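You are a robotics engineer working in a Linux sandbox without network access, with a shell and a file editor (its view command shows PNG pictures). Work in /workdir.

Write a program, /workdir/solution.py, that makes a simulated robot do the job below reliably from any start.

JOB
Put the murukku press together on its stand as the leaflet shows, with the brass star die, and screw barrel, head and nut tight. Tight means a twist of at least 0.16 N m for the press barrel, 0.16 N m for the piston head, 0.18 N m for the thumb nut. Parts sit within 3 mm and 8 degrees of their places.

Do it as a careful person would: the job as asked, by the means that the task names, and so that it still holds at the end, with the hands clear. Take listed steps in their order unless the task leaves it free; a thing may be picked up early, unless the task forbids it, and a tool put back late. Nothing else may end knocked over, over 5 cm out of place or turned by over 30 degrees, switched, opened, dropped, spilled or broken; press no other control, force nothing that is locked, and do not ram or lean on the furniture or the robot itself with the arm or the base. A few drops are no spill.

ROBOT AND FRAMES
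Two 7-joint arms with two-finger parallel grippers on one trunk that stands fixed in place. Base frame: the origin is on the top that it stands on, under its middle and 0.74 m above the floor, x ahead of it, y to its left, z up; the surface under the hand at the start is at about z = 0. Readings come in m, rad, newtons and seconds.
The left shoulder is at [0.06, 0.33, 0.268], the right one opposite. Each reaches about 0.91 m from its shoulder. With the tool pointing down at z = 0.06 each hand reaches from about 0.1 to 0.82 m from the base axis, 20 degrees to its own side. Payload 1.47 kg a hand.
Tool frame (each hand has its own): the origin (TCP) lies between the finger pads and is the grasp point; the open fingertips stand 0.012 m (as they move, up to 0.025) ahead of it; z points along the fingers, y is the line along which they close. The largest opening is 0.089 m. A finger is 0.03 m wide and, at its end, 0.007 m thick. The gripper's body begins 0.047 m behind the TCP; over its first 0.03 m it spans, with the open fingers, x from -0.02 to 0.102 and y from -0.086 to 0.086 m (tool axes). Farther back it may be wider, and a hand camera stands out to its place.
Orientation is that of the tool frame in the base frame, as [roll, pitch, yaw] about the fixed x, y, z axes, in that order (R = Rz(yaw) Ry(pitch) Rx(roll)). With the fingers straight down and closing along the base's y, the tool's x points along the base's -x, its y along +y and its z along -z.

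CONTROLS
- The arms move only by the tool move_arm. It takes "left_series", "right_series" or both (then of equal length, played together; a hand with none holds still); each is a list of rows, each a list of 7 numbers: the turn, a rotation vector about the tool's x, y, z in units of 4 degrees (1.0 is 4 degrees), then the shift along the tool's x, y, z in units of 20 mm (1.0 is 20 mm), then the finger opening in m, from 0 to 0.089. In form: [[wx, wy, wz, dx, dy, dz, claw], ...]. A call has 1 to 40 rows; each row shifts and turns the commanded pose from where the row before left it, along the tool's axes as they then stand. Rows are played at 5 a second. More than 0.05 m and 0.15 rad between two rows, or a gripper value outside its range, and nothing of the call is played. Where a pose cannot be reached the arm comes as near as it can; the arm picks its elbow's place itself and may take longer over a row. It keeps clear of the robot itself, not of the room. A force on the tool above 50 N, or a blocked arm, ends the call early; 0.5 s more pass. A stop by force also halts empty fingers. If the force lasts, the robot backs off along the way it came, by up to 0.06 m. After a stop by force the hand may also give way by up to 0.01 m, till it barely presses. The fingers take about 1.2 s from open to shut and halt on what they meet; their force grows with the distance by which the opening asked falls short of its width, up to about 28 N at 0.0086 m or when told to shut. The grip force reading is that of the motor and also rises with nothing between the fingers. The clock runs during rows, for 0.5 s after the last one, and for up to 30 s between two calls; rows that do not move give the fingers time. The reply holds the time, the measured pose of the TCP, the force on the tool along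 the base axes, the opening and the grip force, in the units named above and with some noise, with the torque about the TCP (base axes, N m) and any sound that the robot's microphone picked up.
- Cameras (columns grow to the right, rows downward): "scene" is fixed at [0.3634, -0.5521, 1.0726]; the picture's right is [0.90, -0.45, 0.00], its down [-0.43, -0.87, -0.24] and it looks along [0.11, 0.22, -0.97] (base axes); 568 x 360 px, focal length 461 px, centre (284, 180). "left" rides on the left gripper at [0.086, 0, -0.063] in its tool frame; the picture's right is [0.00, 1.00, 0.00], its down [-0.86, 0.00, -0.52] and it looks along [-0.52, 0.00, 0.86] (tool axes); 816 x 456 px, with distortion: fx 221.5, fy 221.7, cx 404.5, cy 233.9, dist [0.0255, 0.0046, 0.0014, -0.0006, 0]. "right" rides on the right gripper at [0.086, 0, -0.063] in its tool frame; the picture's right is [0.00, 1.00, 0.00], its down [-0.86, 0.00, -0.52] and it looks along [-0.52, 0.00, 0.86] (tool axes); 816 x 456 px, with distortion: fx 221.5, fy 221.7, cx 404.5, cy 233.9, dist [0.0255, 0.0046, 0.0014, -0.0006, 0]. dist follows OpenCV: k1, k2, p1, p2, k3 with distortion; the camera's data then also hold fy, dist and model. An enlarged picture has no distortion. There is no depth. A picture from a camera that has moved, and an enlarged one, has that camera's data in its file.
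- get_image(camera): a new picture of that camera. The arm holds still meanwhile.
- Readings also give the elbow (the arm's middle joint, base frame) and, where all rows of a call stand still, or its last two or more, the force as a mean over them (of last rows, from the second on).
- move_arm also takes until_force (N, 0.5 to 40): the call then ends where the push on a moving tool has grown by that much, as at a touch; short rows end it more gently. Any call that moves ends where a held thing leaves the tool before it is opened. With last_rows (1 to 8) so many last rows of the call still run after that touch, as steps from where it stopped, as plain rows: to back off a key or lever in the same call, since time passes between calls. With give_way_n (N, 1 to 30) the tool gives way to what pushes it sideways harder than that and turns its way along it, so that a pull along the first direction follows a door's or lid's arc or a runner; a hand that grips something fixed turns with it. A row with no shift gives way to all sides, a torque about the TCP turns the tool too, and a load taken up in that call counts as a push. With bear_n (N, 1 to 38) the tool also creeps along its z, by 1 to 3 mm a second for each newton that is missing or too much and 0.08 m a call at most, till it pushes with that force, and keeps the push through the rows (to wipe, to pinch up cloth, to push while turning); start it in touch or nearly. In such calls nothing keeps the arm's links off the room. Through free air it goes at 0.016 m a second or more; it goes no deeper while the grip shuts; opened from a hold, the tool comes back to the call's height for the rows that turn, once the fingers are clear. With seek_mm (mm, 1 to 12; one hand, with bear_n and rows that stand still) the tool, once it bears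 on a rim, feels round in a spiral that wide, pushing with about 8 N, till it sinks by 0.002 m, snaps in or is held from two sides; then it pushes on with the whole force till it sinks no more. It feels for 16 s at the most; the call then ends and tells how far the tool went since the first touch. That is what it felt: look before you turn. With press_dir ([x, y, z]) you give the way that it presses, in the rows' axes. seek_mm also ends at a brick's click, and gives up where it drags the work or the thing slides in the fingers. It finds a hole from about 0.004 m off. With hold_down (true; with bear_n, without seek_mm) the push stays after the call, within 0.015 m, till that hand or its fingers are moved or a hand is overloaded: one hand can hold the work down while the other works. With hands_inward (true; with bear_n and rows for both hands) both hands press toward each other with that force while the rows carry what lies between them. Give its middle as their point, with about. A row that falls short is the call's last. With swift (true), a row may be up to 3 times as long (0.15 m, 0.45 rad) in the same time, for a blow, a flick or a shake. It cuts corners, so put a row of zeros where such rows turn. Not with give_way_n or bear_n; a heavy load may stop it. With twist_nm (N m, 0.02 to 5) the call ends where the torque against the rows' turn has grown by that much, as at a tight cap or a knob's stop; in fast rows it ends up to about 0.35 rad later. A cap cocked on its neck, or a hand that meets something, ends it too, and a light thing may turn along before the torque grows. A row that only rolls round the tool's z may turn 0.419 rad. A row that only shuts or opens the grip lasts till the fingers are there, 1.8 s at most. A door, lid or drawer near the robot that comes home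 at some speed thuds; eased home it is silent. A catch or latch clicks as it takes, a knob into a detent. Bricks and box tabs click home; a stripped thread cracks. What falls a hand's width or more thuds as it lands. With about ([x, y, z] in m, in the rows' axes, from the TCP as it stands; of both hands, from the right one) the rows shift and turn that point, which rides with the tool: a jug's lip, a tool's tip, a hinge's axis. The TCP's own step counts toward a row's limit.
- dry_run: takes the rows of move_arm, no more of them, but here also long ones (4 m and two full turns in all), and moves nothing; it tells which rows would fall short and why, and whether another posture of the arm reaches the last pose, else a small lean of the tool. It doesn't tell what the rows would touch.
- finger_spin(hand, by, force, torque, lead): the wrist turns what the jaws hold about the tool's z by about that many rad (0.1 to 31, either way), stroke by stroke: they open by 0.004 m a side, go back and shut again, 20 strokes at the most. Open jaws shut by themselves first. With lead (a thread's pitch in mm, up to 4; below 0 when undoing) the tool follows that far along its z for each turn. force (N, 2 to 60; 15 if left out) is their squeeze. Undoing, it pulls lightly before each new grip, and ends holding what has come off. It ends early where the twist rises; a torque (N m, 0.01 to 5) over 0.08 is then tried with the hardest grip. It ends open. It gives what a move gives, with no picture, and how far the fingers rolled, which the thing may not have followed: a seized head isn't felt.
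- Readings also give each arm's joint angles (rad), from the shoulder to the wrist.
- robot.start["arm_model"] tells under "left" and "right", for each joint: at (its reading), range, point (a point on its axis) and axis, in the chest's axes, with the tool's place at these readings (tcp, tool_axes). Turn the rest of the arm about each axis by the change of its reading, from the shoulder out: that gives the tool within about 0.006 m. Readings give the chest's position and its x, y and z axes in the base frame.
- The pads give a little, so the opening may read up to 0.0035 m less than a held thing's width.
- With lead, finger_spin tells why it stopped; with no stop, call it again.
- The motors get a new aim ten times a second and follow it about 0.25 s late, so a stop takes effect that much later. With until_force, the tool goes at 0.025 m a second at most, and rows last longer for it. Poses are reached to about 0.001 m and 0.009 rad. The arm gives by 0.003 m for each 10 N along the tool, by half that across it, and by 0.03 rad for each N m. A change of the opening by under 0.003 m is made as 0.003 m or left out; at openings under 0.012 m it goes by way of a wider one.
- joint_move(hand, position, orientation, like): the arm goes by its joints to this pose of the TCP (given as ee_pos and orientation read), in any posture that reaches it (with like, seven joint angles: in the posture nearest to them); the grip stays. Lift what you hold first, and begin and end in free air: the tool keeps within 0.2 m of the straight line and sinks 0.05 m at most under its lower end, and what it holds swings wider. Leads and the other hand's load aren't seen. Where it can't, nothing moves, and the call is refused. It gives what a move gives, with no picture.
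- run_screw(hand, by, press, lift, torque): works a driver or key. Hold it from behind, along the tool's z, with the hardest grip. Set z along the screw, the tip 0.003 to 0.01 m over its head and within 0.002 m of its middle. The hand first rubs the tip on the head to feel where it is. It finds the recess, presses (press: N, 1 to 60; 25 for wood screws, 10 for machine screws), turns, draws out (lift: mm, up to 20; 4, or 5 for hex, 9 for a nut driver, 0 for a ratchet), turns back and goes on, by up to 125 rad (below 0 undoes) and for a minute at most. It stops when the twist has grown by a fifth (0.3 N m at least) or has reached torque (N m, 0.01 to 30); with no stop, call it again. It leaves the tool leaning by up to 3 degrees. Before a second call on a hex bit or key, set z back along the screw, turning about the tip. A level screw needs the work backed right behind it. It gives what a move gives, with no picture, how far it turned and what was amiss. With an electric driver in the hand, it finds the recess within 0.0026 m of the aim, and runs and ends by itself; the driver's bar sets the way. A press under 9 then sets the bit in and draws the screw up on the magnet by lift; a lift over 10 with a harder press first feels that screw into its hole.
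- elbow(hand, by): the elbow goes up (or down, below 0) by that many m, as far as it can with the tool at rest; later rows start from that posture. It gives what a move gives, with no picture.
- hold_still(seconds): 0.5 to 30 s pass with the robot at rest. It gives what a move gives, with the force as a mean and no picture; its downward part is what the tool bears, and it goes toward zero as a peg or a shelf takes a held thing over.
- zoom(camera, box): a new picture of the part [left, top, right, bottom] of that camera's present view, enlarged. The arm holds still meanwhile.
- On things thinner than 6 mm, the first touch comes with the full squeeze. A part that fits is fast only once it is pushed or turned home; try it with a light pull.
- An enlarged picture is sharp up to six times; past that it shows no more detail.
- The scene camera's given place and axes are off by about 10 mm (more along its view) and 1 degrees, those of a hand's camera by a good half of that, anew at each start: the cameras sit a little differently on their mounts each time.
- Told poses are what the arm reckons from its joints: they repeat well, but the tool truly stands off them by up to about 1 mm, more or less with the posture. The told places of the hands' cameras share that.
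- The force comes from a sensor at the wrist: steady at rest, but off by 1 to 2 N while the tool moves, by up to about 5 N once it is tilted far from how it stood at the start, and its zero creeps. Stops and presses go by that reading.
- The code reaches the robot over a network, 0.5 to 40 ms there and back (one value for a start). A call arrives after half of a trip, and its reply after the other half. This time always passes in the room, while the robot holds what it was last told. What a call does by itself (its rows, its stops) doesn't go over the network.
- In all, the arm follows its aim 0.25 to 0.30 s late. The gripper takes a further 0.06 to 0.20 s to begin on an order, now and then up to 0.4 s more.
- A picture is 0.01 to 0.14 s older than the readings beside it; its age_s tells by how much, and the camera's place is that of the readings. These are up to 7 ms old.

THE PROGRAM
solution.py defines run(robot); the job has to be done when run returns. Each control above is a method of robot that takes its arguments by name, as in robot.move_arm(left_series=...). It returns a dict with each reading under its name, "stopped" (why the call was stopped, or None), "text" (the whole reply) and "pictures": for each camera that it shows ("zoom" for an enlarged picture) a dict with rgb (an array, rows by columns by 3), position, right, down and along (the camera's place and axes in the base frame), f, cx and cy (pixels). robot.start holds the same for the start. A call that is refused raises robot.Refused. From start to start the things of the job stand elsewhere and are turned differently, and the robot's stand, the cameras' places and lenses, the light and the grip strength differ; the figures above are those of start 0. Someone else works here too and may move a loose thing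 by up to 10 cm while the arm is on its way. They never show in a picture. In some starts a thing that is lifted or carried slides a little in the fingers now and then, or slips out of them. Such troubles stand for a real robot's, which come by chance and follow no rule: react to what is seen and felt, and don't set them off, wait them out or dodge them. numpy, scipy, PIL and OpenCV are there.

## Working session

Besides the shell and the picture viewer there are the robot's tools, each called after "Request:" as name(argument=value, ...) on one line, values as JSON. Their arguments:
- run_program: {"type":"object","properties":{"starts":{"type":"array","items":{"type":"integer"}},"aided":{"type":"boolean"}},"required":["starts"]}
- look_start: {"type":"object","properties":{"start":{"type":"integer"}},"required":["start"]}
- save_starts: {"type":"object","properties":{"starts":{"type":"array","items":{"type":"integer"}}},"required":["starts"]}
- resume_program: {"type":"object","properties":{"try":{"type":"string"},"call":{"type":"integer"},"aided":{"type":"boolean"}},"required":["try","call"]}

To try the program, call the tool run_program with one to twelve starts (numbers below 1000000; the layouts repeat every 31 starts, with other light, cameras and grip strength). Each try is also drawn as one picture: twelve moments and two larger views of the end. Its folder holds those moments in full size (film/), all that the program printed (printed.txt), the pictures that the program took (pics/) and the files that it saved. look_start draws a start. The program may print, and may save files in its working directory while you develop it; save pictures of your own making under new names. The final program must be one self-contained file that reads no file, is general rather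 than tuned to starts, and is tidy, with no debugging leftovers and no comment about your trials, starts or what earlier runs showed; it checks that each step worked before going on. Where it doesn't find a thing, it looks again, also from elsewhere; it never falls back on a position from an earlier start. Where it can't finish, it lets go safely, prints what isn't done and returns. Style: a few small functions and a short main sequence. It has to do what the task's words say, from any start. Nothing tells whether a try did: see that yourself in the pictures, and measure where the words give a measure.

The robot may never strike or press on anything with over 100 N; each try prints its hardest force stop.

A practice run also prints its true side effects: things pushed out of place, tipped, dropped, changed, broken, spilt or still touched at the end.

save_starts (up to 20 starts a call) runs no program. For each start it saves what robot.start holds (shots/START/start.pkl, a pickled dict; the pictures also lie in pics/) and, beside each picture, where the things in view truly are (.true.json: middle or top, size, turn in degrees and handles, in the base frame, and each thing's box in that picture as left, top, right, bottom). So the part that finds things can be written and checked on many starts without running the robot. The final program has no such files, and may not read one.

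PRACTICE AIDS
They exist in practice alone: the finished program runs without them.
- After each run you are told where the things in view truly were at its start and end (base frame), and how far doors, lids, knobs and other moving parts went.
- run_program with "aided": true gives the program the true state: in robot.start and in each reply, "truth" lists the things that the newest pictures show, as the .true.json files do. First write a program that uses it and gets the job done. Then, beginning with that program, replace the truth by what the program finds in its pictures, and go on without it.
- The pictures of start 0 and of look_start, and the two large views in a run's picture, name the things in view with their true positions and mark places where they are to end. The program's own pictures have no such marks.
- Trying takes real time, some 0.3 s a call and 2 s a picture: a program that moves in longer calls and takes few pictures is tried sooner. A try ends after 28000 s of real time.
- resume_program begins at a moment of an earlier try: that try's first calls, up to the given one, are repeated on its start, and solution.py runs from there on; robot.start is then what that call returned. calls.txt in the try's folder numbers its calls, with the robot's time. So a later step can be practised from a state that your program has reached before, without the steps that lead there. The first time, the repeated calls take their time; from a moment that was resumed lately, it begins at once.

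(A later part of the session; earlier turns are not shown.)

```bash
cd /workdir; cat dev/src/f_world.py dev/src/g_find.py
```

```text
# ---------------------------------------------------------------- the room and the ways through it

FAR = 0.04
COLUMN = [lathe((66, 0), (66, 200)), lathe((66, 160), (90, 200), (90, 360))]
MAST = [lathe((52, 0), (52, 90)), MM * box((-140, 85), (-28, 28), (80, 125)),
        MM * np.vstack([box((-25, 25), (-22, 22), [120]), box((-250, -200), (-22, 22), [900])])]


class World:
    """All that is known of the workplace."""

    def __init__(self, robot):
        self.things = make_things()
        self.arms = [Arm(robot, side) for side in ("left", "right")]
        columns = [corners + arm.chain.shoulder * (1, 1, 0) for arm in self.arms for corners in COLUMN]
        self.robot_skin = np.vstack([skin(corners, 0.012) for corners in MAST + columns])
        self.leaflet = Thing("leaflet", [("paper", LEAFLET)], spacing=0.012)
        self.boards = [Thing("board", [("board", corners)], spacing=4 * MM) for corners in BOARDS]
        self.walls, self.bare = np.zeros((0, 4)), np.zeros((0, 3))
        self.stack, self.gauged_by, self.chance = [self.things["stand"]], None, np.random.default_rng(0)

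    @property
    def axis(self):
        """Where the axis of the press meets the table."""
        return self.stack[-1].pose[:3, 3] * (1, 1, 0)

    def take_off(self, part):
        self.stack.remove(part)
        part.lose()

    def place_leaflet(self, frame):
        """The leaflet stands at the back wall; the bench is taken to end a little beyond the robot's work."""
        self.leaflet.pose = frame
        shoulders = apply(inverse(frame), [arm.chain.shoulder for arm in self.arms])[:, 0]
        limits = [(-Y, 0.1), (-X, max(0.72, shoulders.max() + 0.15)), (X, max(0.72, 0.25 - shoulders.min()))]
        self.walls = np.array([[*inward, distance] for inward, distance in limits]) @ inverse(frame)
        for arm in self.arms:
            arm.posts = [arm.drawn_in(0)]
            for way in (0.45, -0.45):
                posts = (arm.drawn_in(way * count) for count in range(1, 4))
                arm.posts += itertools.takewhile(lambda post: self.has_room(arm, post), posts)

    def has_room(self, arm, post):
        bodies, room = arm.chain.bodies([post])
        hand = self.clearance([post], gripper_boxes(OPEN), self.robot_skin)
        return room[0] > 0 and self.inside_walls(bodies[0, 3:]).min() > 0.08 and hand >= FAR

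    def other(self, arm):
        return self.arms[arm is self.arms[0]]

    def located(self, but=()):
        return [thing for thing in self.things.values() if thing.pose is not None and thing not in but]

    def obstacles(self, but=()):
        things = [apply(thing.pose, thing.skin)
                  for thing in self.located(but) + self.boards + [self.leaflet] if thing.pose is not None]
        hands = [apply(arm.pose, skin(corners, 0.008))
                 for arm in self.arms if arm.steadying for corners in gripper_corners(arm.width)]
        return np.vstack([self.robot_skin] + things + hands)

    def inside_walls(self, points):
        return (points @ self.walls[:, :3].T + self.walls[:, 3]).min(-1, initial=1.0)

    def wall_room(self, bodies):
        """How far the limbs keep from the walls in each posture; the elbow may swing toward the back wall."""
        upper, whole = (bodies[:, joint] - bodies[:, SHOULDER] for joint in (ELBOW, WRIST))
        swing = 0.5 * np.cross(whole, upper) / np.linalg.norm(whole, axis=1)[:, None]
        inward, distance = self.walls[0, :3], self.walls[0, 3]
        return np.minimum(self.inside_walls(bodies[:, LIMBS]).min(1),
                          bodies[:, ELBOW] @ inward + distance - np.abs(swing @ inward))

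    def on_bench(self, places):
        """Those of the places that are not behind a wall, under the leaflet or in the robot."""
        outline = apply(self.leaflet.pose, LEAFLET)[:, :2]
        axes = cKDTree([(0, 0)] + [arm.chain.shoulder[:2] for arm in self.arms])
        return places[(self.inside_walls(places) > 0) & (axes.query(places[:, :2])[0] > 0.075)
                      & (in_polygon(places[:, :2], outline[hull_order(outline)]) < 0)]

    def clearance(self, frames, boxes, points, corners=None, ample=FAR):
        """The least distance of the boxes, carried through these poses, to the points, the table and the walls."""
        if corners is None:
            corners = boxes[:, list(itertools.product((0, 1), repeat=3)), range(3)].reshape(-1, 3)
        placed = np.vstack([apply(frame, corners) for frame in frames])
        least = min(ample, placed[:, 2].min(), self.inside_walls(placed).min() - 0.02)
        low, high = boxes[:, 0].min(0)[:, None] - ample, boxes[:, 1].max(0)[:, None] + ample
        for frame in frames:
            if least > -2 * MM:
                local = frame[:3, :3].T @ points.T - (frame[:3, 3] @ frame[:3, :3])[:, None]
                least = min(least, box_distance(local[:, ((local > low) & (local < high)).all(0)].T, boxes))
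        return least

    def distances(self, arm, bodies):
        """How far each of these bodies of an arm keeps from the other arm at each place where that may wait."""
        other = self.other(arm)
        waiting = other.chain.bodies([other.pose] if other.steadying else other.posts)[0]
        return np.array([cKDTree(body).query(bodies)[0].min(1) for body in waiting])

    def reaches(self, arm, frames, ease=0.0):
        """For each tool pose, whether the arm gets there at ease, clear of walls, leaflet and the other arm."""
        bodies, room = arm.chain.bodies(frames)
        clear = self.distances(arm, bodies).max(0) > (0.1 if self.other(arm).steadying else 0.14)
        clear &= cKDTree(apply(self.leaflet.pose, self.leaflet.skin)).query(bodies[:, LIMBS])[0].min(1) > 0.08
        return clear & (self.wall_room(bodies) > 0.08) & (room > ease)


def between(start, goal, stride=0.02):
    step = change(start, goal)
    count = max(1, math.ceil(max(np.linalg.norm(step[:3]) / stride, np.linalg.norm(step[3:]) / (6 * stride))))
    return [nudge(start, step * (index + 1) / count) for index in range(count)]


def within_reach(arm, frame):
    """The pose, drawn toward the shoulder as far as the arm needs it."""
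    wrist = frame[:3, 3] - 0.27 * frame[:3, 2] - arm.chain.shoulder
    excess = np.linalg.norm(wrist[:2]) - math.sqrt(max(0.67 ** 2 - wrist[2] ** 2, 0.01))
    return shifted(frame, -max(excess, 0) * unit(wrist * (1, 1, 0)))


def routes(arm, goal):
    """Ways to the goal, the lowest first: up, across with the wrist turning the way that its joint allows, down."""
    start, end = arm.aim, arm.chain.solve(goal[None])[0][0]
    count = 2 + int(max(np.abs(end - arm.joints).max() / 0.35, gap(start, goal) / 0.08))
    arc = arm.chain.forward(np.linspace(arm.joints, end, count))[0]
    line = np.linspace(start[:3, 3], goal[:3, 3], count)
    bends = (0, arc[:, :3, 3] - line, line - arc[:, :3, 3], 0.18 * (arm.chain.shoulder - line))
    for height in (0.0, 0.1, 0.14, 0.18, 0.22, 0.27, 0.32, 0.38, 0.44):
        if height == 0 or height > line[:, 2].min():
            for bend in bends:
                places = line + bend * (X + Y)
                places[:, 2] = np.maximum(places[:, 2], height)
                axes = [start[:3, :3], *arc[1:-1, :3, :3], goal[:3, :3]]
                stops = [pose(*stop) for stop in zip(places, axes)]
                yield [within_reach(arm, stop) if height else stop for stop in stops] + [goal]


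def route_is_free(world, arm, route, widening):
    """Whether hand and load keep a safe distance; from a tight place at either end it has to grow at this rate."""
    wall_room = world.wall_room(arm.chain.bodies([arm.aim] + route)[0])
    if wall_room.min() < min(0.07, wall_room[0], wall_room[-1]) - 0.015:
        return False
    frames = [frame for pair in zip([arm.aim] + route, route) for frame in between(*pair)]
    points = world.obstacles(but=[arm.load])
    bodies = [(np.eye(4), gripper_boxes(max(arm.width, arm.claw)), None)]
    if arm.load:
        bounds = np.array([(corners.min(0), corners.max(0)) for _, corners in arm.load.pieces])
        bodies.append((arm.grasp.hold, bounds, arm.load.corners))
    for offset, boxes, corners in bodies:
        ends = [(end, world.clearance([end @ offset], boxes, points, corners)) for end in (arm.aim, route[-1])]
        for frame in frames[::-1]:
            needed = min(room - 2 * MM + widening * max(0, gap(frame, end) - 0.03) for end, room in ends)
            if world.clearance([frame @ offset], boxes, points, corners) < min(needed, 0.015):
                return False
    return True


def follow(world, arm, route, stride):
    """Goes along a route. The elbow drifts aside and down: near a wall the legs are short, to lift it in time."""
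    while route:
        count = max(1, int((world.inside_walls(arm.elbow) - 0.06) / 0.04))
        if world.inside_walls(arm.chain.shoulder) > 0.4:
            count = len(route)
        arm.go(*route[:count], stride=stride)
        route, top = route[count:], arm.chain.bodies([arm.pose])[0][0, ELBOW]
        if top[2] - arm.elbow[2] > 0.15 or world.inside_walls(arm.elbow) < min(0.14, world.inside_walls(top) - 0.05):
            arm.lift_elbow()


def go_by_free_route(world, arm, goal, onward=()):
    """Goes to a pose if there is a free way there, and on from there through the onward poses."""
    free = ((route, stride) for widening, stride in ((1.0, 0.03 if arm.load else 0.045), (0.03, 0.015))
            for route in routes(arm, goal) if route_is_free(world, arm, route, widening))
    for route, stride in itertools.islice(free, 7):
        if arm.can_go(route + list(onward)):
            follow(world, arm, route, stride)
            return True
    return False


def make_way(world, arm, goal):
    """Sends the other arm to the post that leaves an arm the most room on its way."""
    other = world.other(arm)
    if not other.steadying:
        bodies = arm.chain.bodies(between(arm.aim, goal, 0.1))[0]
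        room = np.minimum(world.distances(arm, bodies).min(1), 0.24)
        away = np.array([gap(other.pose, post) for post in other.posts])
        for index in np.argsort(0.04 * (away > 0.02) + 0.02 * away - room):
            if away[index] < 0.02 or go_by_free_route(world, other, other.posts[index]):
                break


def try_travel(world, arm, goal, onward=()):
    make_way(world, arm, goal)
    return go_by_free_route(world, arm, goal, onward)


def travel(world, arm, goal):
    """Moves the hand, with what it holds, to a pose in free air."""
    if not try_travel(world, arm, goal):
        raise Trouble(f"no free way for the {arm.side} arm")


# ---------------------------------------------------------------- finding things in pictures

def spread(places, turns):
    """Every one of the turns at every one of the places."""
    frames = np.tile(np.eye(4), (len(places), len(turns), 1, 1))
    frames[..., :3, :3], frames[..., :3, 3] = turns, np.asarray(places)[:, None]
    return frames.reshape(-1, 4, 4)


def headings(step, end=360):
    return [turn(math.radians(angle) * Z) for angle in range(0, end, step)]


def grid(middle, half, step):
    line = np.arange(-half, half, step)
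    return np.dstack([*np.meshgrid(line + middle[0], line + middle[1]), np.zeros((len(line),) * 2)]).reshape(-1, 3)


def agreement(views, marks, frames):
    """For each pose, how well the pictures show the marks, each a colour, a weight and some points."""
    if len(frames) > 4000:
        return np.concatenate([agreement(views, marks, half) for half in np.array_split(frames, 2)])
    total = np.zeros(len(frames))
    for colour, weight, points in marks:
        placed = points @ frames[:, :3, :3].transpose(0, 2, 1) + frames[:, None, :3, 3]
        shown = np.reshape([view.shows(colour, placed) for view in views], (len(views), *placed.shape[:2]))
        counts = np.isfinite(shown).sum(0)
        total += weight * (np.nansum(shown, 0) / np.maximum(counts, 1) * np.minimum(1, counts / 2)).mean(1)
    return total


def best_place(views, marks, frames, step, angle):
    """The level pose, searched from those given, at which the pictures show the marks best, and how well."""
    scores = agreement(views, marks, frames)
    for scale in 0.6 ** np.arange(1, 7):
        turns = [turn(math.radians(sign * scale * angle) * Z) for sign in (-1, 0, 1)]
        nudges = spread(scale * step * box((-1, 0, 1), (-1, 0, 1), [0]), turns)
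        frames = (frames[np.argsort(-scores)[:12], None] @ nudges).reshape(-1, 4, 4)
        scores = agreement(views, marks, frames)
    return frames[scores.argmax()], scores.max()


def circle(radius, x=0.0, y=0.0, count=8):
    return np.array([(x, y, 0) + radius * level(2 * math.pi * index / count) for index in range(count)])


def leaflet_marks():
    """The leaflet's brown drawings, the paper round them and along its rim, and the table before it."""
    face = pose(-0.0965 * Y, turn(math.radians(62) * X))
    drawings = [(-148, 212, 22, 44), (-102, 25, 17, 30), (94, 41, 26, 41)]
    brown = np.vstack([circle(inner, x, y) for x, y, inner, _ in drawings])
    paper = np.vstack([circle(outer, x, y, 2) for x, y, _, outer in drawings]
                      + [box(range(-200, 201, 50), [7], [0]), box((-204, 204), (40, 90, 140), [0])])
    table = np.vstack([box(range(-200, 201, 50), [-106], [0]), box((-222, 222), [-90], [0])])
    return [("wood", 0.4, apply(face, MM * brown)), ("paper", 0.3, apply(face, MM * paper)), ("table", 0.3, MM * table)]


def find_leaflet(views):
    frames = spread(grid((0, 0), 1.0, 0.025), headings(8))
    distance = np.linalg.norm(frames[:, :3, 3], axis=1)
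    facing = (frames[:, :3, 1] * frames[:, :3, 3]).sum(1) > 0.4 * distance
    ahead = (frames[:, 0, 3] > 0) & (distance > 0.3) & (distance < 1.0)
    return best_place(views, leaflet_marks(), frames[facing & ahead], 0.025, 8)


def stand_marks():
    on_top, around = circle(0.048, count=24) + 0.022 * Z, circle(0.074, count=24) + 0.011 * Z
    return [("wood", 1.0, on_top), ("wood", -1.0, around)]


def rim(half, beyond, height):
    """Points that run round a rectangle, this far outside it."""
    (x, y), along = half + beyond, np.linspace(-0.9, 0.9, 7)
    return np.vstack([box(x * along, (-y, y), [height]), box((-x, x), y * along, [height])])


def find_board(board, views, middle, others):
    """The pose of a board near a place, and how well the pictures show it there."""
    inside, outside = rim(board.corners.max(0)[:2], -0.008, board.height), rim(board.corners.max(0)[:2], 0.012, 0)
    marks = [("board", 0.5, inside), ("table", -0.5, inside), ("table", 0.5, outside), ("board", -0.5, outside)]
    frame, score = best_place(views, marks, spread(grid(middle, 0.2, 0.016), headings(6, 180)), 0.016, 6)
    return fit(board, frame, views, RESTING, others=others)[0], score


def resting(thing, angle):
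    """The pose of a thing that lies at this angle with its middle above the origin."""
    axes = turn(math.radians(angle) * X)
    return pose(-((thing.corners - thing.middle) @ axes[2]).min() * Z, axes) @ pose(-thing.middle)


def crest_marks(disc, frame):
    """The shining upper rim of a disc that stands on edge, and points round it; its faces mirror the table."""
    middle, normal = apply(frame, disc.middle), frame[:3, 2]
    along = disc.radius * unit(np.cross(normal, Z))
    crest = middle + np.array([math.sin(angle) * along + math.cos(angle) * disc.radius * Z for angle in np.linspace(-0.8, 0.8, 9)])
    around = np.vstack([crest[::2] + 0.007 * normal, crest[::2] - 0.007 * normal, crest[4] + np.outer((-1.6, 1.6), along)])
    return [(disc.colours[0], 1.0, crest), (disc.colours[0], -1.0, around)]


def marks_of(thing, frame):
    """Points that show the colours of a thing in this pose, seen from above, and points round it that do not."""
    if thing.on_edge(frame):
        return crest_marks(thing, frame)
    pieces = [(colour, apply(frame, corners)) for colour, corners in thing.pieces if colour in thing.colours]
    points = np.random.default_rng(0).uniform(-1, 1, (4000, 2)) * (thing.radius + 0.012)
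    depths = np.array([in_polygon(points, corners[hull_order(corners[:, :2]), :2]) for _, corners in pieces])
    if thing.hole and abs(frame[2, 2]) > 0.9:
        depths = np.minimum(depths, np.linalg.norm(points, axis=1) - thing.hole[0][:, 0].max())
    nearest, depth = depths.argmax(0), depths.max(0)
    points = np.c_[points, np.array([corners[:, 2].mean() for _, corners in pieces])[nearest]]
    colours = np.array([colour for colour, _ in pieces])[nearest]
    inside, outside = np.flatnonzero(depth > 2 * MM)[:30], np.flatnonzero(np.abs(depth + 0.008) < 0.003)[:30]
    return [(thing.colours[0], -1.0, points[outside])] + [
        (colour, np.mean(colours[inside] == colour), points[inside][colours[inside] == colour])
        for colour in set(colours[inside])]


def proposals(thing, views, places, others):
    """Poses, at some of the places, at which the pictures show something like the thing."""
    patch = [(thing.colours[0], 1.0, np.zeros((1, 3)))]
    coloured = np.max([agreement(views, patch, spread(places + z * Z, [np.eye(3)])) for z in (0.003, 0.022, 0.033)], 0) > 0.45
    taken = [apply(other.pose, other.skin)[:, :2] for other in others]
    free = cKDTree(np.vstack(taken + [[(9, 9)]])).query(places[:, :2])[0] > 4 * MM
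    near = cKDTree(np.vstack([places[coloured & free], 9 * Z])).query(places)[0] < 0.7 * thing.radius
    places, found = np.vstack([places[near & free] + z * Z for z in LEVELS]), []
    for angle in thing.rests if len(places) else ():
        frame = resting(thing, angle)
        is_round = angle % 180 == 0 and thing.name != "crank"
        frames = spread(places, headings(360 if is_round else 20))
        scores = agreement(views, marks_of(thing, frame), frames)
        for _ in range(3):
            best = frames[scores.argmax()]
            found.append((scores.max(), best @ frame))
            alike = (np.linalg.norm(frames[:, :2, 3] - best[:2, 3], axis=1) < thing.radius / 2)
            scores[alike & (frames[:, :3, 0] @ best[:3, 0] > 0)] = -1
    least = max([0.25] + [0.6 * score for score, _ in found])
    return [frame for score, frame in found if score >= least]


def settle(thing, start, views, others):
    """The pose near start that matches the pictures, put level where the thing stands flat, and its match."""
    place = apply(start, thing.middle)
    views = sorted((view for view in views if view.covers(place)), key=lambda view: gap(view.camera, start))[:4]
    if thing.on_edge(start) and "steel" in thing.colours:
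        frame, score = best_place(views, crest_marks(thing, shifted(start, -place)), pose(place)[None], 3 * MM, 15)
        return frame @ shifted(start, -place), min(score + 0.1, 0.7)
    others = [other for other in others if np.linalg.norm(other.centre - place) < other.radius + thing.radius + 0.06]
    frame, match = fit(thing, start, views, others=others)
    upright = swing(frame[:3, 2], np.sign(frame[2, 2]) * Z) @ frame[:3, :3]
    flat = pose(apply(frame, thing.middle), upright) @ pose(-thing.middle)
    low = apply(flat, thing.corners)[:, 2].min()
    drop = min((height - low for height in LEVELS), key=abs)
    if abs(frame[2, 2]) > (0.95 if thing.tall else 0.85) and (abs(drop) < 6 * MM or len(views) == 1):
        flat, flat_match = fit(thing, shifted(flat, drop * Z), views, RESTING, COARSE_TO_FINE[2:], others)
        if flat_match > match - 0.12 or abs(frame[2, 2]) > 0.995:
            return flat, flat_match + 0.1
    return frame, match


def plain_band(along, roughness):
    """The distance between the thread and the groove at the barrel's end from which the places along it count."""
    capped = np.minimum(roughness, np.percentile(roughness[(along > MM) & (along < 8 * MM)], 70))
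    falling = np.convolve(capped, np.repeat((-1, 1), 11), "same")
    thread = along[np.argmax(np.where(np.abs(along - 8.5 * MM) < 3 * MM, falling, -9))]
    groove = np.where(np.abs(along - thread - 12.5 * MM) < 2.5 * MM, ndimage.gaussian_filter1d(roughness, 2.5), -9)
    return along[np.argmax(groove)] - thread


def ends_mistaken(barrel, views):
    """Whether a lying barrel points the other way: its plain band is 11 mm wide at the foot, and 13 at the top."""
    along, lead = np.arange(-25, 501) * 0.2 * MM, 0.0
    for view in views:
        facing = bearing(apply(inverse(barrel.pose), view.camera[:3, 3]))
        strip = [0.025 * level(facing + angle) + along[:, None] * Z for angle in np.linspace(-0.9, 0.9, 40)]
        pixels = view.project(apply(barrel.pose, strip))[0].astype(np.float32)
        light = logs(cv2.remap(view.rgb, pixels, None, cv2.INTER_LINEAR))[..., 1]
        roughness = np.abs(np.gradient(light, axis=1)).mean(0)
        lead += plain_band(along, roughness) - plain_band(along, roughness[::-1])
    return lead > 0


def top_mistaken(nut, views):
    """Whether a level nut is the other way up: on its back, its dark hole stands above the knurled wheel."""
    lead, hole = 0.0, np.vstack([circle(radius * MM, count=16) for radius in (1.5, 2, 2.5)])
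    for view in views:
        frame = fit(nut, nut.pose, [view], RESTING, COARSE_TO_FINE[3:])[0]
        face, light = apply(frame, 9.25 * MM * Z) + 4.75 * MM * Z, logs(view.rgb)[..., 1]
        for sign, rise in ((1, 0.0), (-1, 4.5 * MM)):
            lead += sign * ndimage.map_coordinates(light, view.project(face + rise * Z + hole)[0].T[::-1], order=1).mean()
    return lead * nut.pose[2, 2] > 0


def mistaken(thing, views):
    """Whether a thing that has the same outline both ways has been taken the wrong way round."""
    if thing.name == "barrel":
        return abs(thing.pose[2, 2]) < 0.5 and ends_mistaken(thing, views)
    return thing.name == "nut" and abs(thing.pose[2, 2]) > 0.99 and top_mistaken(thing, views)
```

```bash
cd /workdir; cat dev/src/h_look.py; cat dev/spy.py dev/x5.py dev/x7.py
```

```text
# ---------------------------------------------------------------- looking round

YAWS = np.radians(np.arange(0, 360, 15))
GOOD_MATCH = 0.5


def viewpoints(world, arm, place, height):
    """Poses from which an arm's camera sees a place, with their wrist angles, lines of sight and costs."""
    backs = np.repeat((0.0, 0.05, 0.1, 0.15, 0.22), len(YAWS))
    frames = np.array([from_above(place * (1, 1, 0) + height * Z - back * level(yaw), yaw)
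                       for back, yaw in zip(backs, itertools.cycle(YAWS))])
    points, hand = world.obstacles(), gripper_boxes(OPEN)
    fine = [reached and world.clearance([frame], hand, points) > 0.02
            for frame, reached in zip(frames, world.reaches(arm, frames))]
    sights = (frames[fine] @ arm.mount)[:, :3, 3] - place
    wrists = arm.chain.solve(frames)[0][fine, 6]
    return frames[fine], wrists, sights / np.linalg.norm(sights, axis=1)[:, None], 4 * backs[fine]


def best_viewer(world, place, height):
    """The arm that sees a place best from two sides, preferring one that is at work and near the bench's middle."""
    def cost(arm):
        _, _, sights, costs = viewpoints(world, arm, place, height)
        pairs = costs + costs[:, None] - 2 * np.minimum(np.linalg.norm(sights - sights[:, None], axis=2), 0.8)
        aside = np.linalg.norm((apply(world.leaflet.pose, -0.28 * Y) - arm.chain.shoulder)[:2]) > 0.62
        return pairs.min(initial=9.0) + 0.9 * aside + 0.15 * (arm.waiting)
    return min(world.arms, key=cost)


def look_round(world, arm, place, radius, heights):
    """Enlarged views of a place, one from each height, from sides as different as they can be."""
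    views, earlier = [], []
    arm.claw = OPEN
    for height in heights:
        frames, wrists, sights, costs = viewpoints(world, arm, place, height)
        turning = np.abs(wrists - arm.joints[6])
        if earlier:
            costs = costs + 0.03 * turning - 2 * np.minimum(cKDTree(earlier).query(sights)[0], 0.8)
        elif len(costs):
            costs = costs + 0.1 * turning - 2 * np.minimum(np.linalg.norm(sights - sights[:, None], axis=2)
                                                          - costs / 2, 0.8).max(1)
        for index in np.argsort(costs)[:30:3]:
            with contextlib.suppress(NoRoom):
                if try_travel(world, arm, frames[index]):
                    views.append(arm.zoom(place, radius))
                    earlier.append(sights[index])
                    break
    return views


def neighbours(world, thing):
    """The things that may hide part of a thing, or pass for it."""
    return world.located(but=[thing] if "wood" in thing.colours else [thing, world.stack[0]])


def stands_free(world, disc, frame):
    """Whether a disc on edge has open ground under it; the edges of other things shine much like its rim."""
    points, middle = world.obstacles(but=[disc]), apply(frame, disc.middle)
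    ground = points[np.linalg.norm((points - middle)[:, :2], axis=1) < 0.012, 2].max(initial=0)
    return abs(middle[2] - disc.radius - ground) < 4 * MM


def identify(world, thing, views, middle, half, shunned=()):
    """Looks for a thing in the pictures, within a square; notes its pose and tells whether it was found."""
    others, places = neighbours(world, thing), world.on_bench(grid(middle, half, thing.radius / 5))
    best = GOOD_MATCH
    for start in proposals(thing, views, places, others) + ([] if thing.pose is None else [thing.pose]):
        frame, match = settle(thing, start, views, others)
        centre = apply(frame, thing.middle)
        match -= 0.3 * sum(np.linalg.norm(centre - place) < 0.015 for place in shunned)
        match -= 0.3 * ramp(np.linalg.norm(centre - middle), 0.45, 0.7)
        match -= 0.3 * ramp(np.abs(apply(frame, thing.corners)[:, 2].min() - LEVELS).min(), 4 * MM, 10 * MM)
        match -= 0.3 * (thing.on_edge(frame) and not stands_free(world, thing, frame))
        if match > best and sum(view.covers(centre) for view in views) > 1:
            thing.pose, best = frame, match
    return best > GOOD_MATCH


def calibrate(world, arm):
    """Learns how an arm's camera sits on its mount, unless that is known."""
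    if not arm.eye.calibrated:
        stand, low = world.stack[0], max(0.14, max(part.top for part in world.stack) + 0.06)
        views = look_round(world, arm, stand.centre, 0.1, low + np.array([0.1, 0, 0.08, 0]))
        frame = stand.pose
        if len(views) < 3 or fit_mounting(arm.eye, stand, views, world.located(but=[stand])) < 0.6:
            arm.eye.error, stand.pose = np.eye(4), frame
            raise Trouble(f"the {arm.side} camera has no clear view of the stand")
        arm.eye.calibrated = True


def stations(world):
    """Places that cover the bench: first the row along the leaflet, then the next one, then the rest."""
    rows = [(x, y, 0) for y in (-0.24, -0.5) for x in (-0.39, -0.13, 0.13, 0.39)]
    rest = [(x, y, 0) for y in (0, -0.24, -0.5) for x in (-0.62, 0.62)] + [(x, 0, 0) for x in (-0.36, 0.36)]
    return apply(world.leaflet.pose, rows + rest)


def view_station(world, place):
    return look_round(world, best_viewer(world, place, 0.27), place, 0.19, (0.27, 0.27))


def nearest_first(places, near):
    return places[np.argsort(np.linalg.norm(places - near, axis=1))]


def search(world, thing):
    """Looks for a thing where it was lost, then all over the bench; shuns what was mistaken for it before."""
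    places = stations(world)
    if thing.lost_at is not None:
        places = [thing.lost_at * (1, 1, 0), *nearest_first(places, thing.lost_at)]
    for place in places + world.chance.normal(0, 0.02, np.shape(places)) * (1, 1, 0):
        if identify(world, thing, view_station(world, place), place, 0.22, thing.mirages):
            return
    thing.mirages = []
    raise Trouble(f"the {thing.name} is nowhere in sight")


def close_views(world, arm, place, radius, top):
    calibrate(world, arm)
    return look_round(world, arm, place, radius + 0.025, [max(0.14, top + 0.07)] * 2)


def inspect(world, arm, thing):
    """Measures a thing's pose from close by; tells whether it is still about where it was."""
    views = close_views(world, arm, thing.centre, thing.radius, thing.top)
    if views and not identify(world, thing, views, thing.centre, 0.06):
        thing.mirages.append(thing.centre)
        thing.lose()
    elif views and mistaken(thing, views):
        thing.pose = thing.flipped()
    return bool(views) and thing.pose is not None


def spot_stand(world, views, middle, half):
    """Looks for the stand in the pictures and puts it, with what is on it, where it is seen."""
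    stand = world.stack[0]
    frame, score = best_place(views, stand_marks(), spread(grid(middle, half, 0.02), [np.eye(3)]), 0.02, 0)
    if score > 0.55:
        for part in world.stack[1:]:
            part.pose = shifted(part.pose, frame[:3, 3] - stand.pose[:3, 3])
        stand.pose = frame
    return score > 0.55


def fit_stack(world, views):
    """The place of the stand and that of the axis of the round parts on it, as the pictures show them, or None."""
    stand, parts = world.stack[0], [part for part in world.stack[1:] if part.name in ("ring", "barrel", "head")]
    frame, match = fit(stand, stand.pose, views, RESTING, others=world.located(but=[stand]))
    axis, axis_match = frame, match
    if parts:
        pieces = [(colour, np.maximum(corners + part.pose[2, 3] * Z, (-1, -1, stand.height)))
                  for part in parts for colour, corners in part.pieces]
        start = pose(world.axis + frame[:3, 3] - stand.pose[:3, 3])
        axis, axis_match = fit(Thing("press", pieces, spacing=1), start, views, RESTING, COARSE_TO_FINE[2:],
                               world.located(but=[stand, world.things["star die"], *parts]))
    if math.isnan(match):
        frame, match = axis, axis_match
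    return (frame[:3, 3], axis[:3, 3]) if min(match, axis_match) > 0.45 and gap(frame, axis) < 5 * MM else None


def gauge_stack(world, arm):
    """Measures where the press stands, as this arm sees it; searches for it if it has been moved."""
    crank = world.things["crank"]
    for _ in range(2):
        top, around = max(part.top for part in world.stack), world.axis
        views = close_views(world, arm, around + top / 2 * Z, 0.055 + top / 4, top)
        if crank in world.stack:
            crank.pose = best_place(views, marks_of(crank, np.eye(4)), spread([crank.pose[:3, 3]], headings(10)), 0, 10)[0]
        if found := fit_stack(world, views):
            for part in world.stack:
                part.pose[:2, 3] = found[part is not world.stack[0]][:2]
            world.gauged_by = arm
            return
        places = [around, *nearest_first(stations(world), around)[:4]]
        if not any(spot_stand(world, view_station(world, place), place, 0.2) for place in places):
            break
    raise Trouble("the stand is not in clear sight")


def get_bearings(world, robot):
    """Finds the leaflet, and with it the bench and the walls, and draws both hands up and back."""
    scene = robot.start["pictures"]["scene"]
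    views = [View(scene, Eye(scene))] + [View(arm.lens, arm.eye, arm.own_parts()) for arm in world.arms]
    for swivel in (0.8, 1.6, None):
        frame, score = find_leaflet(views)
        if score > 0.5:
            world.place_leaflet(frame)
            for arm in world.arms:
                arm.go(pose(arm.posts[0][:3, 3], arm.aim[:3, :3]))
            return
        for arm in world.arms if swivel else ():
            arm.go(shifted(arm.aim, 0.03 * Z))
            arm.go(arm.aim @ pose(axes=turn(-math.copysign(swivel, arm.joints[6]) * Z)))
            views = views[-4:] + [arm.look()]
    raise Trouble("the leaflet is not in sight")


def map_table(world, views):
    """Finds the two boards, and the bare parts of the table."""
    middles = apply(world.leaflet.pose, [(-0.3, -0.24, 0), (0.3, -0.24, 0)])
    found = [[find_board(board, views, middle, world.located()) for middle in middles] for board in world.boards]
    crossed = found[0][1][1] + found[1][0][1] > found[0][0][1] + found[1][1][1] + 0.1
    world.boards[0].pose, world.boards[1].pose = found[0][int(crossed)][0], found[1][1 - crossed][0]
    places = grid(middles.mean(0), 0.7, 0.01)
    table = np.nan_to_num([view.shows("table", places) for view in views]).max(0) > 0.5
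    side = round(len(places) ** 0.5)
    table = ndimage.binary_erosion(ndimage.binary_closing(table.reshape(side, side)), iterations=3)
    world.bare = world.on_bench(places[table.ravel()])


def survey(world):
    """Maps the bench: the stand, the boards, the bare table and whatever parts are in sight."""
    middle, views = apply(world.leaflet.pose, -0.26 * Y), []
    for row in np.split(stations(world)[:8], 2):
        views += [view for place in row for view in view_station(world, place)]
        if spot_stand(world, views, middle, 0.5):
            break
    else:
        raise Trouble("the stand is not in sight")
    for arm in sorted(world.arms, key=lambda arm: arm.waiting):
        if any(view.eye is arm.eye for view in views):
            calibrate(world, arm)
    nearby = spread(grid(world.leaflet.pose[:3, 3], 0.03, 0.01), [world.leaflet.pose[:3, :3]])
    frame, score = best_place(views, leaflet_marks(), nearby, 0.01, 3)
    if score > 0.5:
        world.leaflet.pose = frame
    for thing in world.things.values():
        if thing.pose is None:
            identify(world, thing, views, middle, 0.7)
    map_table(world, views)


# ---- development harness
import builtins, time as _time, pickle as _pickle
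np.set_printoptions(precision=4, suppress=True, linewidth=200)
_log = open('log.txt', 'w')
def log(*a):
    builtins.print(*a, file=_log); _log.flush()
def print(*a):
    log('PRINT', *a)
    if not str(a[0]).startswith('Setback'): builtins.print(*a)
NAMES = {'stand':'press stand','ring':'die ring','star die':'star die','barrel':'press barrel','head':'piston head','crank':'crank','washer':'washer','nut':'thumb nut','steel die':'sev die','copper die':'ribbon die','leaflet':'murukku press leaflet'}
TRUTH = {}
class Spy:
    def __init__(s, robot):
        s._r, s.start, s.Refused, s.n = robot, robot.start, robot.Refused, 0
        s.pics = 0; s.last = 'right'
        for t in robot.start.get('truth', []): TRUTH[t['name']] = t
    def __getattr__(s, name):
        def call(**k):
            t0 = _time.time(); s.n += 1
            try: r = getattr(s._r, name)(**k)
            except s._r.Refused as e:
                log('  #%d %s REFUSED %s' % (s.n, name, e)); raise
            for t in r.get('truth', []): TRUTH[t['name']] = t
            side = k.get('hand') or k.get('camera') or ('left' if 'left_series' in k else 'right' if 'right_series' in k else None)
            opts = {a.replace('left_series', 'n').replace('right_series', 'n'): (len(b) if 'series' in a else np.round(b, 4).tolist() if isinstance(b, (float, list)) else b) for a, b in k.items() if a not in ('hand', 'camera')}
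            extra = [l for l in r['text'].split('\n') if l and not l.startswith(('left_', 'right_', 'chest', 'time', 'truth'))]
            if name in ('zoom', 'get_image'):
                s.pics += 1; log('  #%d %s %s pic%d' % (s.n, name, side, s.pics))
            elif name == 'dry_run':
                if 'would fall short' in r['text']: log('  #%d dry %s %.300s' % (s.n, side, r['text'].replace('\n', ' ')))
            else:
                side = side or getattr(s, 'last', 'right'); s.last = side
                o = r[side + '_orientation']; R = Rotation.from_euler('xyz', o).as_matrix()
                log('  #%d %s %s %s t=%.0f p=%s tilt=%.1f yaw=%.0f f=%s tq=%s w=%.4f g=%.0f q=%s %s' % (s.n, name[:6], side[0], opts, r['time'], np.array(r[side + '_ee_pos']), np.degrees(np.arccos(min(1, -R[2, 2]))), np.degrees(np.arctan2(-R[1, 1] * 0 - R[0, 1], R[1, 1])), np.round(r[side + '_ft_force'], 1), np.round(r[side + '_torque'], 2), r[side + '_gripper_width'], r[side + '_gripper_force'], np.round(r[side + '_joint angles'], 1), ' | '.join(e for e in extra if 'joints allow' not in e).replace('the force on the tool changed by as much as was asked','FORCE')[:700]))
            return r
        return call
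def tell(*names):
    for n in names:
        t = TRUTH.get(NAMES.get(n, n))
        if t: log('   TRUTH', n, t['centre'], 'yaw', t['yaw'], 'tilt', t['tilt'], t['foot_top_z'], {k: v for k, v in t.items() if k not in ('name', 'centre', 'yaw', 'tilt', 'foot_top_z', 'size', 'box')} or '')

SHOTS = []; TAG = ['']
def _wrap(name):
    plain = getattr(Arm, name)
    def call(self, *a):
        view = plain(self, *a)
        SHOTS.append(dict(n=self.robot.n, kind='zoom' if name == 'zoom' else self.side, side=self.side, tag=TAG[0], pose=self.pose, width=self.width, args=a[:2], error=self.eye.error,
                          load=self.load and self.load.name, hold=self.grasp and self.grasp.hold, truth={k: dict(v) for k, v in TRUTH.items()}))
        _pickle.dump(SHOTS, open('shots.pkl', 'wb'))
        return view
    setattr(Arm, name, call)
_wrap('zoom'); _wrap('look')
def tagged(*names):
    for name in names:
        def wrapper(*a, _f=globals()[name], _n=name, **k):
            old = TAG[0]; TAG[0] = ' '.join([_n] + [x.name for x in a if isinstance(x, Thing)]); log('>', TAG[0], *[x.side for x in a if isinstance(x, Arm)])
            try: return _f(*a, **k)
            except Trouble as e: log('< TROUBLE in', TAG[0], ':', e); raise
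            finally: TAG[0] = old
        globals()[name] = wrapper

import copy as _copy, os as _os, traceback as _tb
RESUME = None
def _truth(thing):
    t = TRUTH.get(NAMES.get(thing.name, ''))
    return 'true %s tilt %s yaw %s' % (t['centre'], t['tilt'], t['yaw']) if t else ''
def _after(name, show):
    f = globals()[name]
    def w(*a, **k):
        r = f(*a, **k); log('  =', name, show(r, *a)); return r
    globals()[name] = w
def _where(thing): return 'lost' if thing.pose is None else '%s tilt %.1f' % (thing.centre, tilt_of(thing.pose))
_after('identify', lambda r, w, t, *a: '%s %s %s %s' % (t.name, r, _where(t), _truth(t)))
_after('inspect', lambda r, w, a, t: '%s %s %s %s' % (t.name, r, _where(t), _truth(t)))
_after('gauge_stack', lambda r, w, a: '%s stand %s %s | %s' % (w.axis, w.stack[0].pose[:2, 3], _truth(w.stack[0]), _truth(w.stack[-1])))
_after('choose_plan', lambda r, w, t, f: '%s %s %s' % (t.name, r[0] and r[0].side, r[1]))
_after('look_in_hand', lambda r, a: '%s %s slid %s %s %s' % (a.load.name, r, change(a.load.pose, a.pose @ a.grasp.hold), apply(a.pose @ a.grasp.hold, a.load.middle), _truth(a.load)))
_after('feel_top', lambda r, w, e: '%.4f expected %.4f' % (r, e))
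_after('foot_height', lambda r, a: '%.4f' % r)
_after('fit_mounting', lambda r, e, *a: '%.2f %s' % (r, change(np.eye(4), e.error)))
_fit = fit
def fit(thing, start, views, *a, **k):
    r = _fit(thing, start, views, *a, **k)
    import sys
    who = sys._getframe(1).f_code.co_name
    if who in ('last_look', 'look_in_hand', 'check_press', 'fit_stack'): log('    fit', who, thing.name, '%.2f' % r[1], change(start, r[0]))
    return r
tagged('spot_on_press', 'shove', 'coax_die', 'survey', 'calibrate', 'inspect', 'search', 'gauge_stack', 'pick', 'put_down', 'look_in_hand', 'check_press', 'last_look', 'seat', 'feel_top', 'run_down', 'tighten_under_palm', 'tighten_nut', 'stop_steadying', 'recover', 'withdraw')
def _state(world):
    return dict(things={n: (t.pose, t.lost_at) for n, t in world.things.items()}, stack=[t.name for t in world.stack], gauged=world.gauged_by and world.gauged_by.side,
                boards=[b.pose for b in world.boards], leaflet=world.leaflet.pose, walls=world.walls, bare=world.bare, truth=TRUTH,
                arms=[dict(aim=a.aim, claw=a.claw, posts=a.posts, eye=vars(a.eye)) for a in world.arms])
def _restore(world, s):
    for n, (p, m) in s['things'].items(): world.things[n].pose = p
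    world.stack = [world.things[n] for n in s['stack']]; world.gauged_by = next((a for a in world.arms if a.side == s['gauged']), None)
    for b, p in zip(world.boards, s['boards']): b.pose = p
    world.leaflet.pose, world.walls, world.bare = s['leaflet'], s['walls'], s['bare']; TRUTH.update(s['truth'])
    for a, d in zip(world.arms, s['arms']): a.aim, a.claw, a.posts = d['aim'], d['claw'], d['posts']; vars(a.eye).update(d['eye'])
_persist, _run, CK = persist, run, {}
def persist(world, action, *a, **k):
    robot = world.arms[0].robot
    if action is stand_up: CK[-1] = (robot.n, _copy.deepcopy(_state(world))); _pickle.dump(CK, open('ck.pkl', 'wb')); log('==== STEP -1 call', robot.n)
    elif action.__name__ != 'wrapper' and a and isinstance(a[0], Thing):
        step = [i for i, s in enumerate(STEPS) if s[0] is action and s[1] == a[0].name][0]
        log('==== STEP', step, STEPS[step][2], 'call', robot.n, 'real %.0f cpu %.0f' % (_time.time() - T0, _time.process_time()))
        CK[step] = (robot.n, _copy.deepcopy(_state(world))); _pickle.dump(CK, open('ck.pkl', 'wb'))
    return _persist(world, action, *a, **k)
def run(robot):
    global T0
    T0 = _time.time(); robot = Spy(robot)
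    try:
        if not RESUME:
            _pickle.dump({k: v for k, v in robot.start.items()}, open('start.pkl', 'wb')); _run(robot)
        else:
            d, first, last = RESUME; robot.n, s = _pickle.load(open(d + '/ck.pkl', 'rb'))[first]
            robot.start = _pickle.load(open(d + '/start.pkl', 'rb')); _pickle.dump(robot.start, open('start.pkl', 'wb'))
            world = World(robot); r = robot.hold_still(seconds=0.5)
            for a in world.arms: a.read(r)
            _restore(world, s)
            if first < 0: persist(world, stand_up, world.things['barrel'], tries=3); first = 0
            for action, name, _ in STEPS[first:last]:
                if not persist(world, action, world.things[name]): print('FAILED', name); break
            else:
                if last >= len(STEPS): persist(world, withdraw, tries=2)
    except Exception:
        log(_tb.format_exc()); builtins.print(_tb.format_exc()[-600:])
    log('END real %.0f cpu %.0f' % (_time.time() - T0, _time.process_time()))

# drops on purpose, to practise the recovery
_rng = np.random.default_rng(int(_time.time() * 1000) % 100000); _DROP = {}; _play, _shut = Arm.play, Arm.shut_on; _N = {}
def shut_on(self, width):
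    ok = _shut(self, width); import sys
    f = sys._getframe(1)
    if ok and f.f_code.co_name == 'pick':
        name, direct = f.f_locals['thing'].name, f.f_locals['direct']
        if _N.get(name, 0) < (3 if name in ('washer', 'nut', 'crank', 'star die') else 2) and _rng.uniform() < (0.8 if direct else 0.25):
            _DROP[self.side] = self.now + _rng.uniform(2, 10)
    return ok
def play(self, rows, **options):
    due = _DROP.get(self.side)
    if due and self.load and not options:
        k = max(0, int((due - self.now - min(30, _time.process_time() - self.cpu)) / 0.2))
        if k < len(rows) and self.now < due + 1:
            del _DROP[self.side]; _N[self.load.name] = _N.get(self.load.name, 0) + 1
            rows = rows[:k] + [r[:6] + [min(OPEN, self.grasp.width + 0.014)] for r in rows[k:k + 3]]
            _play(self, rows); _play(self, [[0.0] * 6 + [rows[-1][6]]] * 3); self.aim = self.pose; self.look()
            r = _play(self, [[0.0] * 6 + [SHUT]])
            log('DROPPED', self.load.name, 'from', self.pose[:3, 3], _truth(self.load), 'stand', TRUTH['press stand']['centre'])
            return dict(r, stopped='the held thing left the tool %d' % self.robot.n)
    if not self.load or options: _DROP.pop(self.side, None) if not self.load and rows[-1][6] > 0 or options else None
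    r = _play(self, rows, **options); self.now, self.cpu = r['time'], _time.process_time()
    return r
Arm.play, Arm.shut_on = play, shut_on
```

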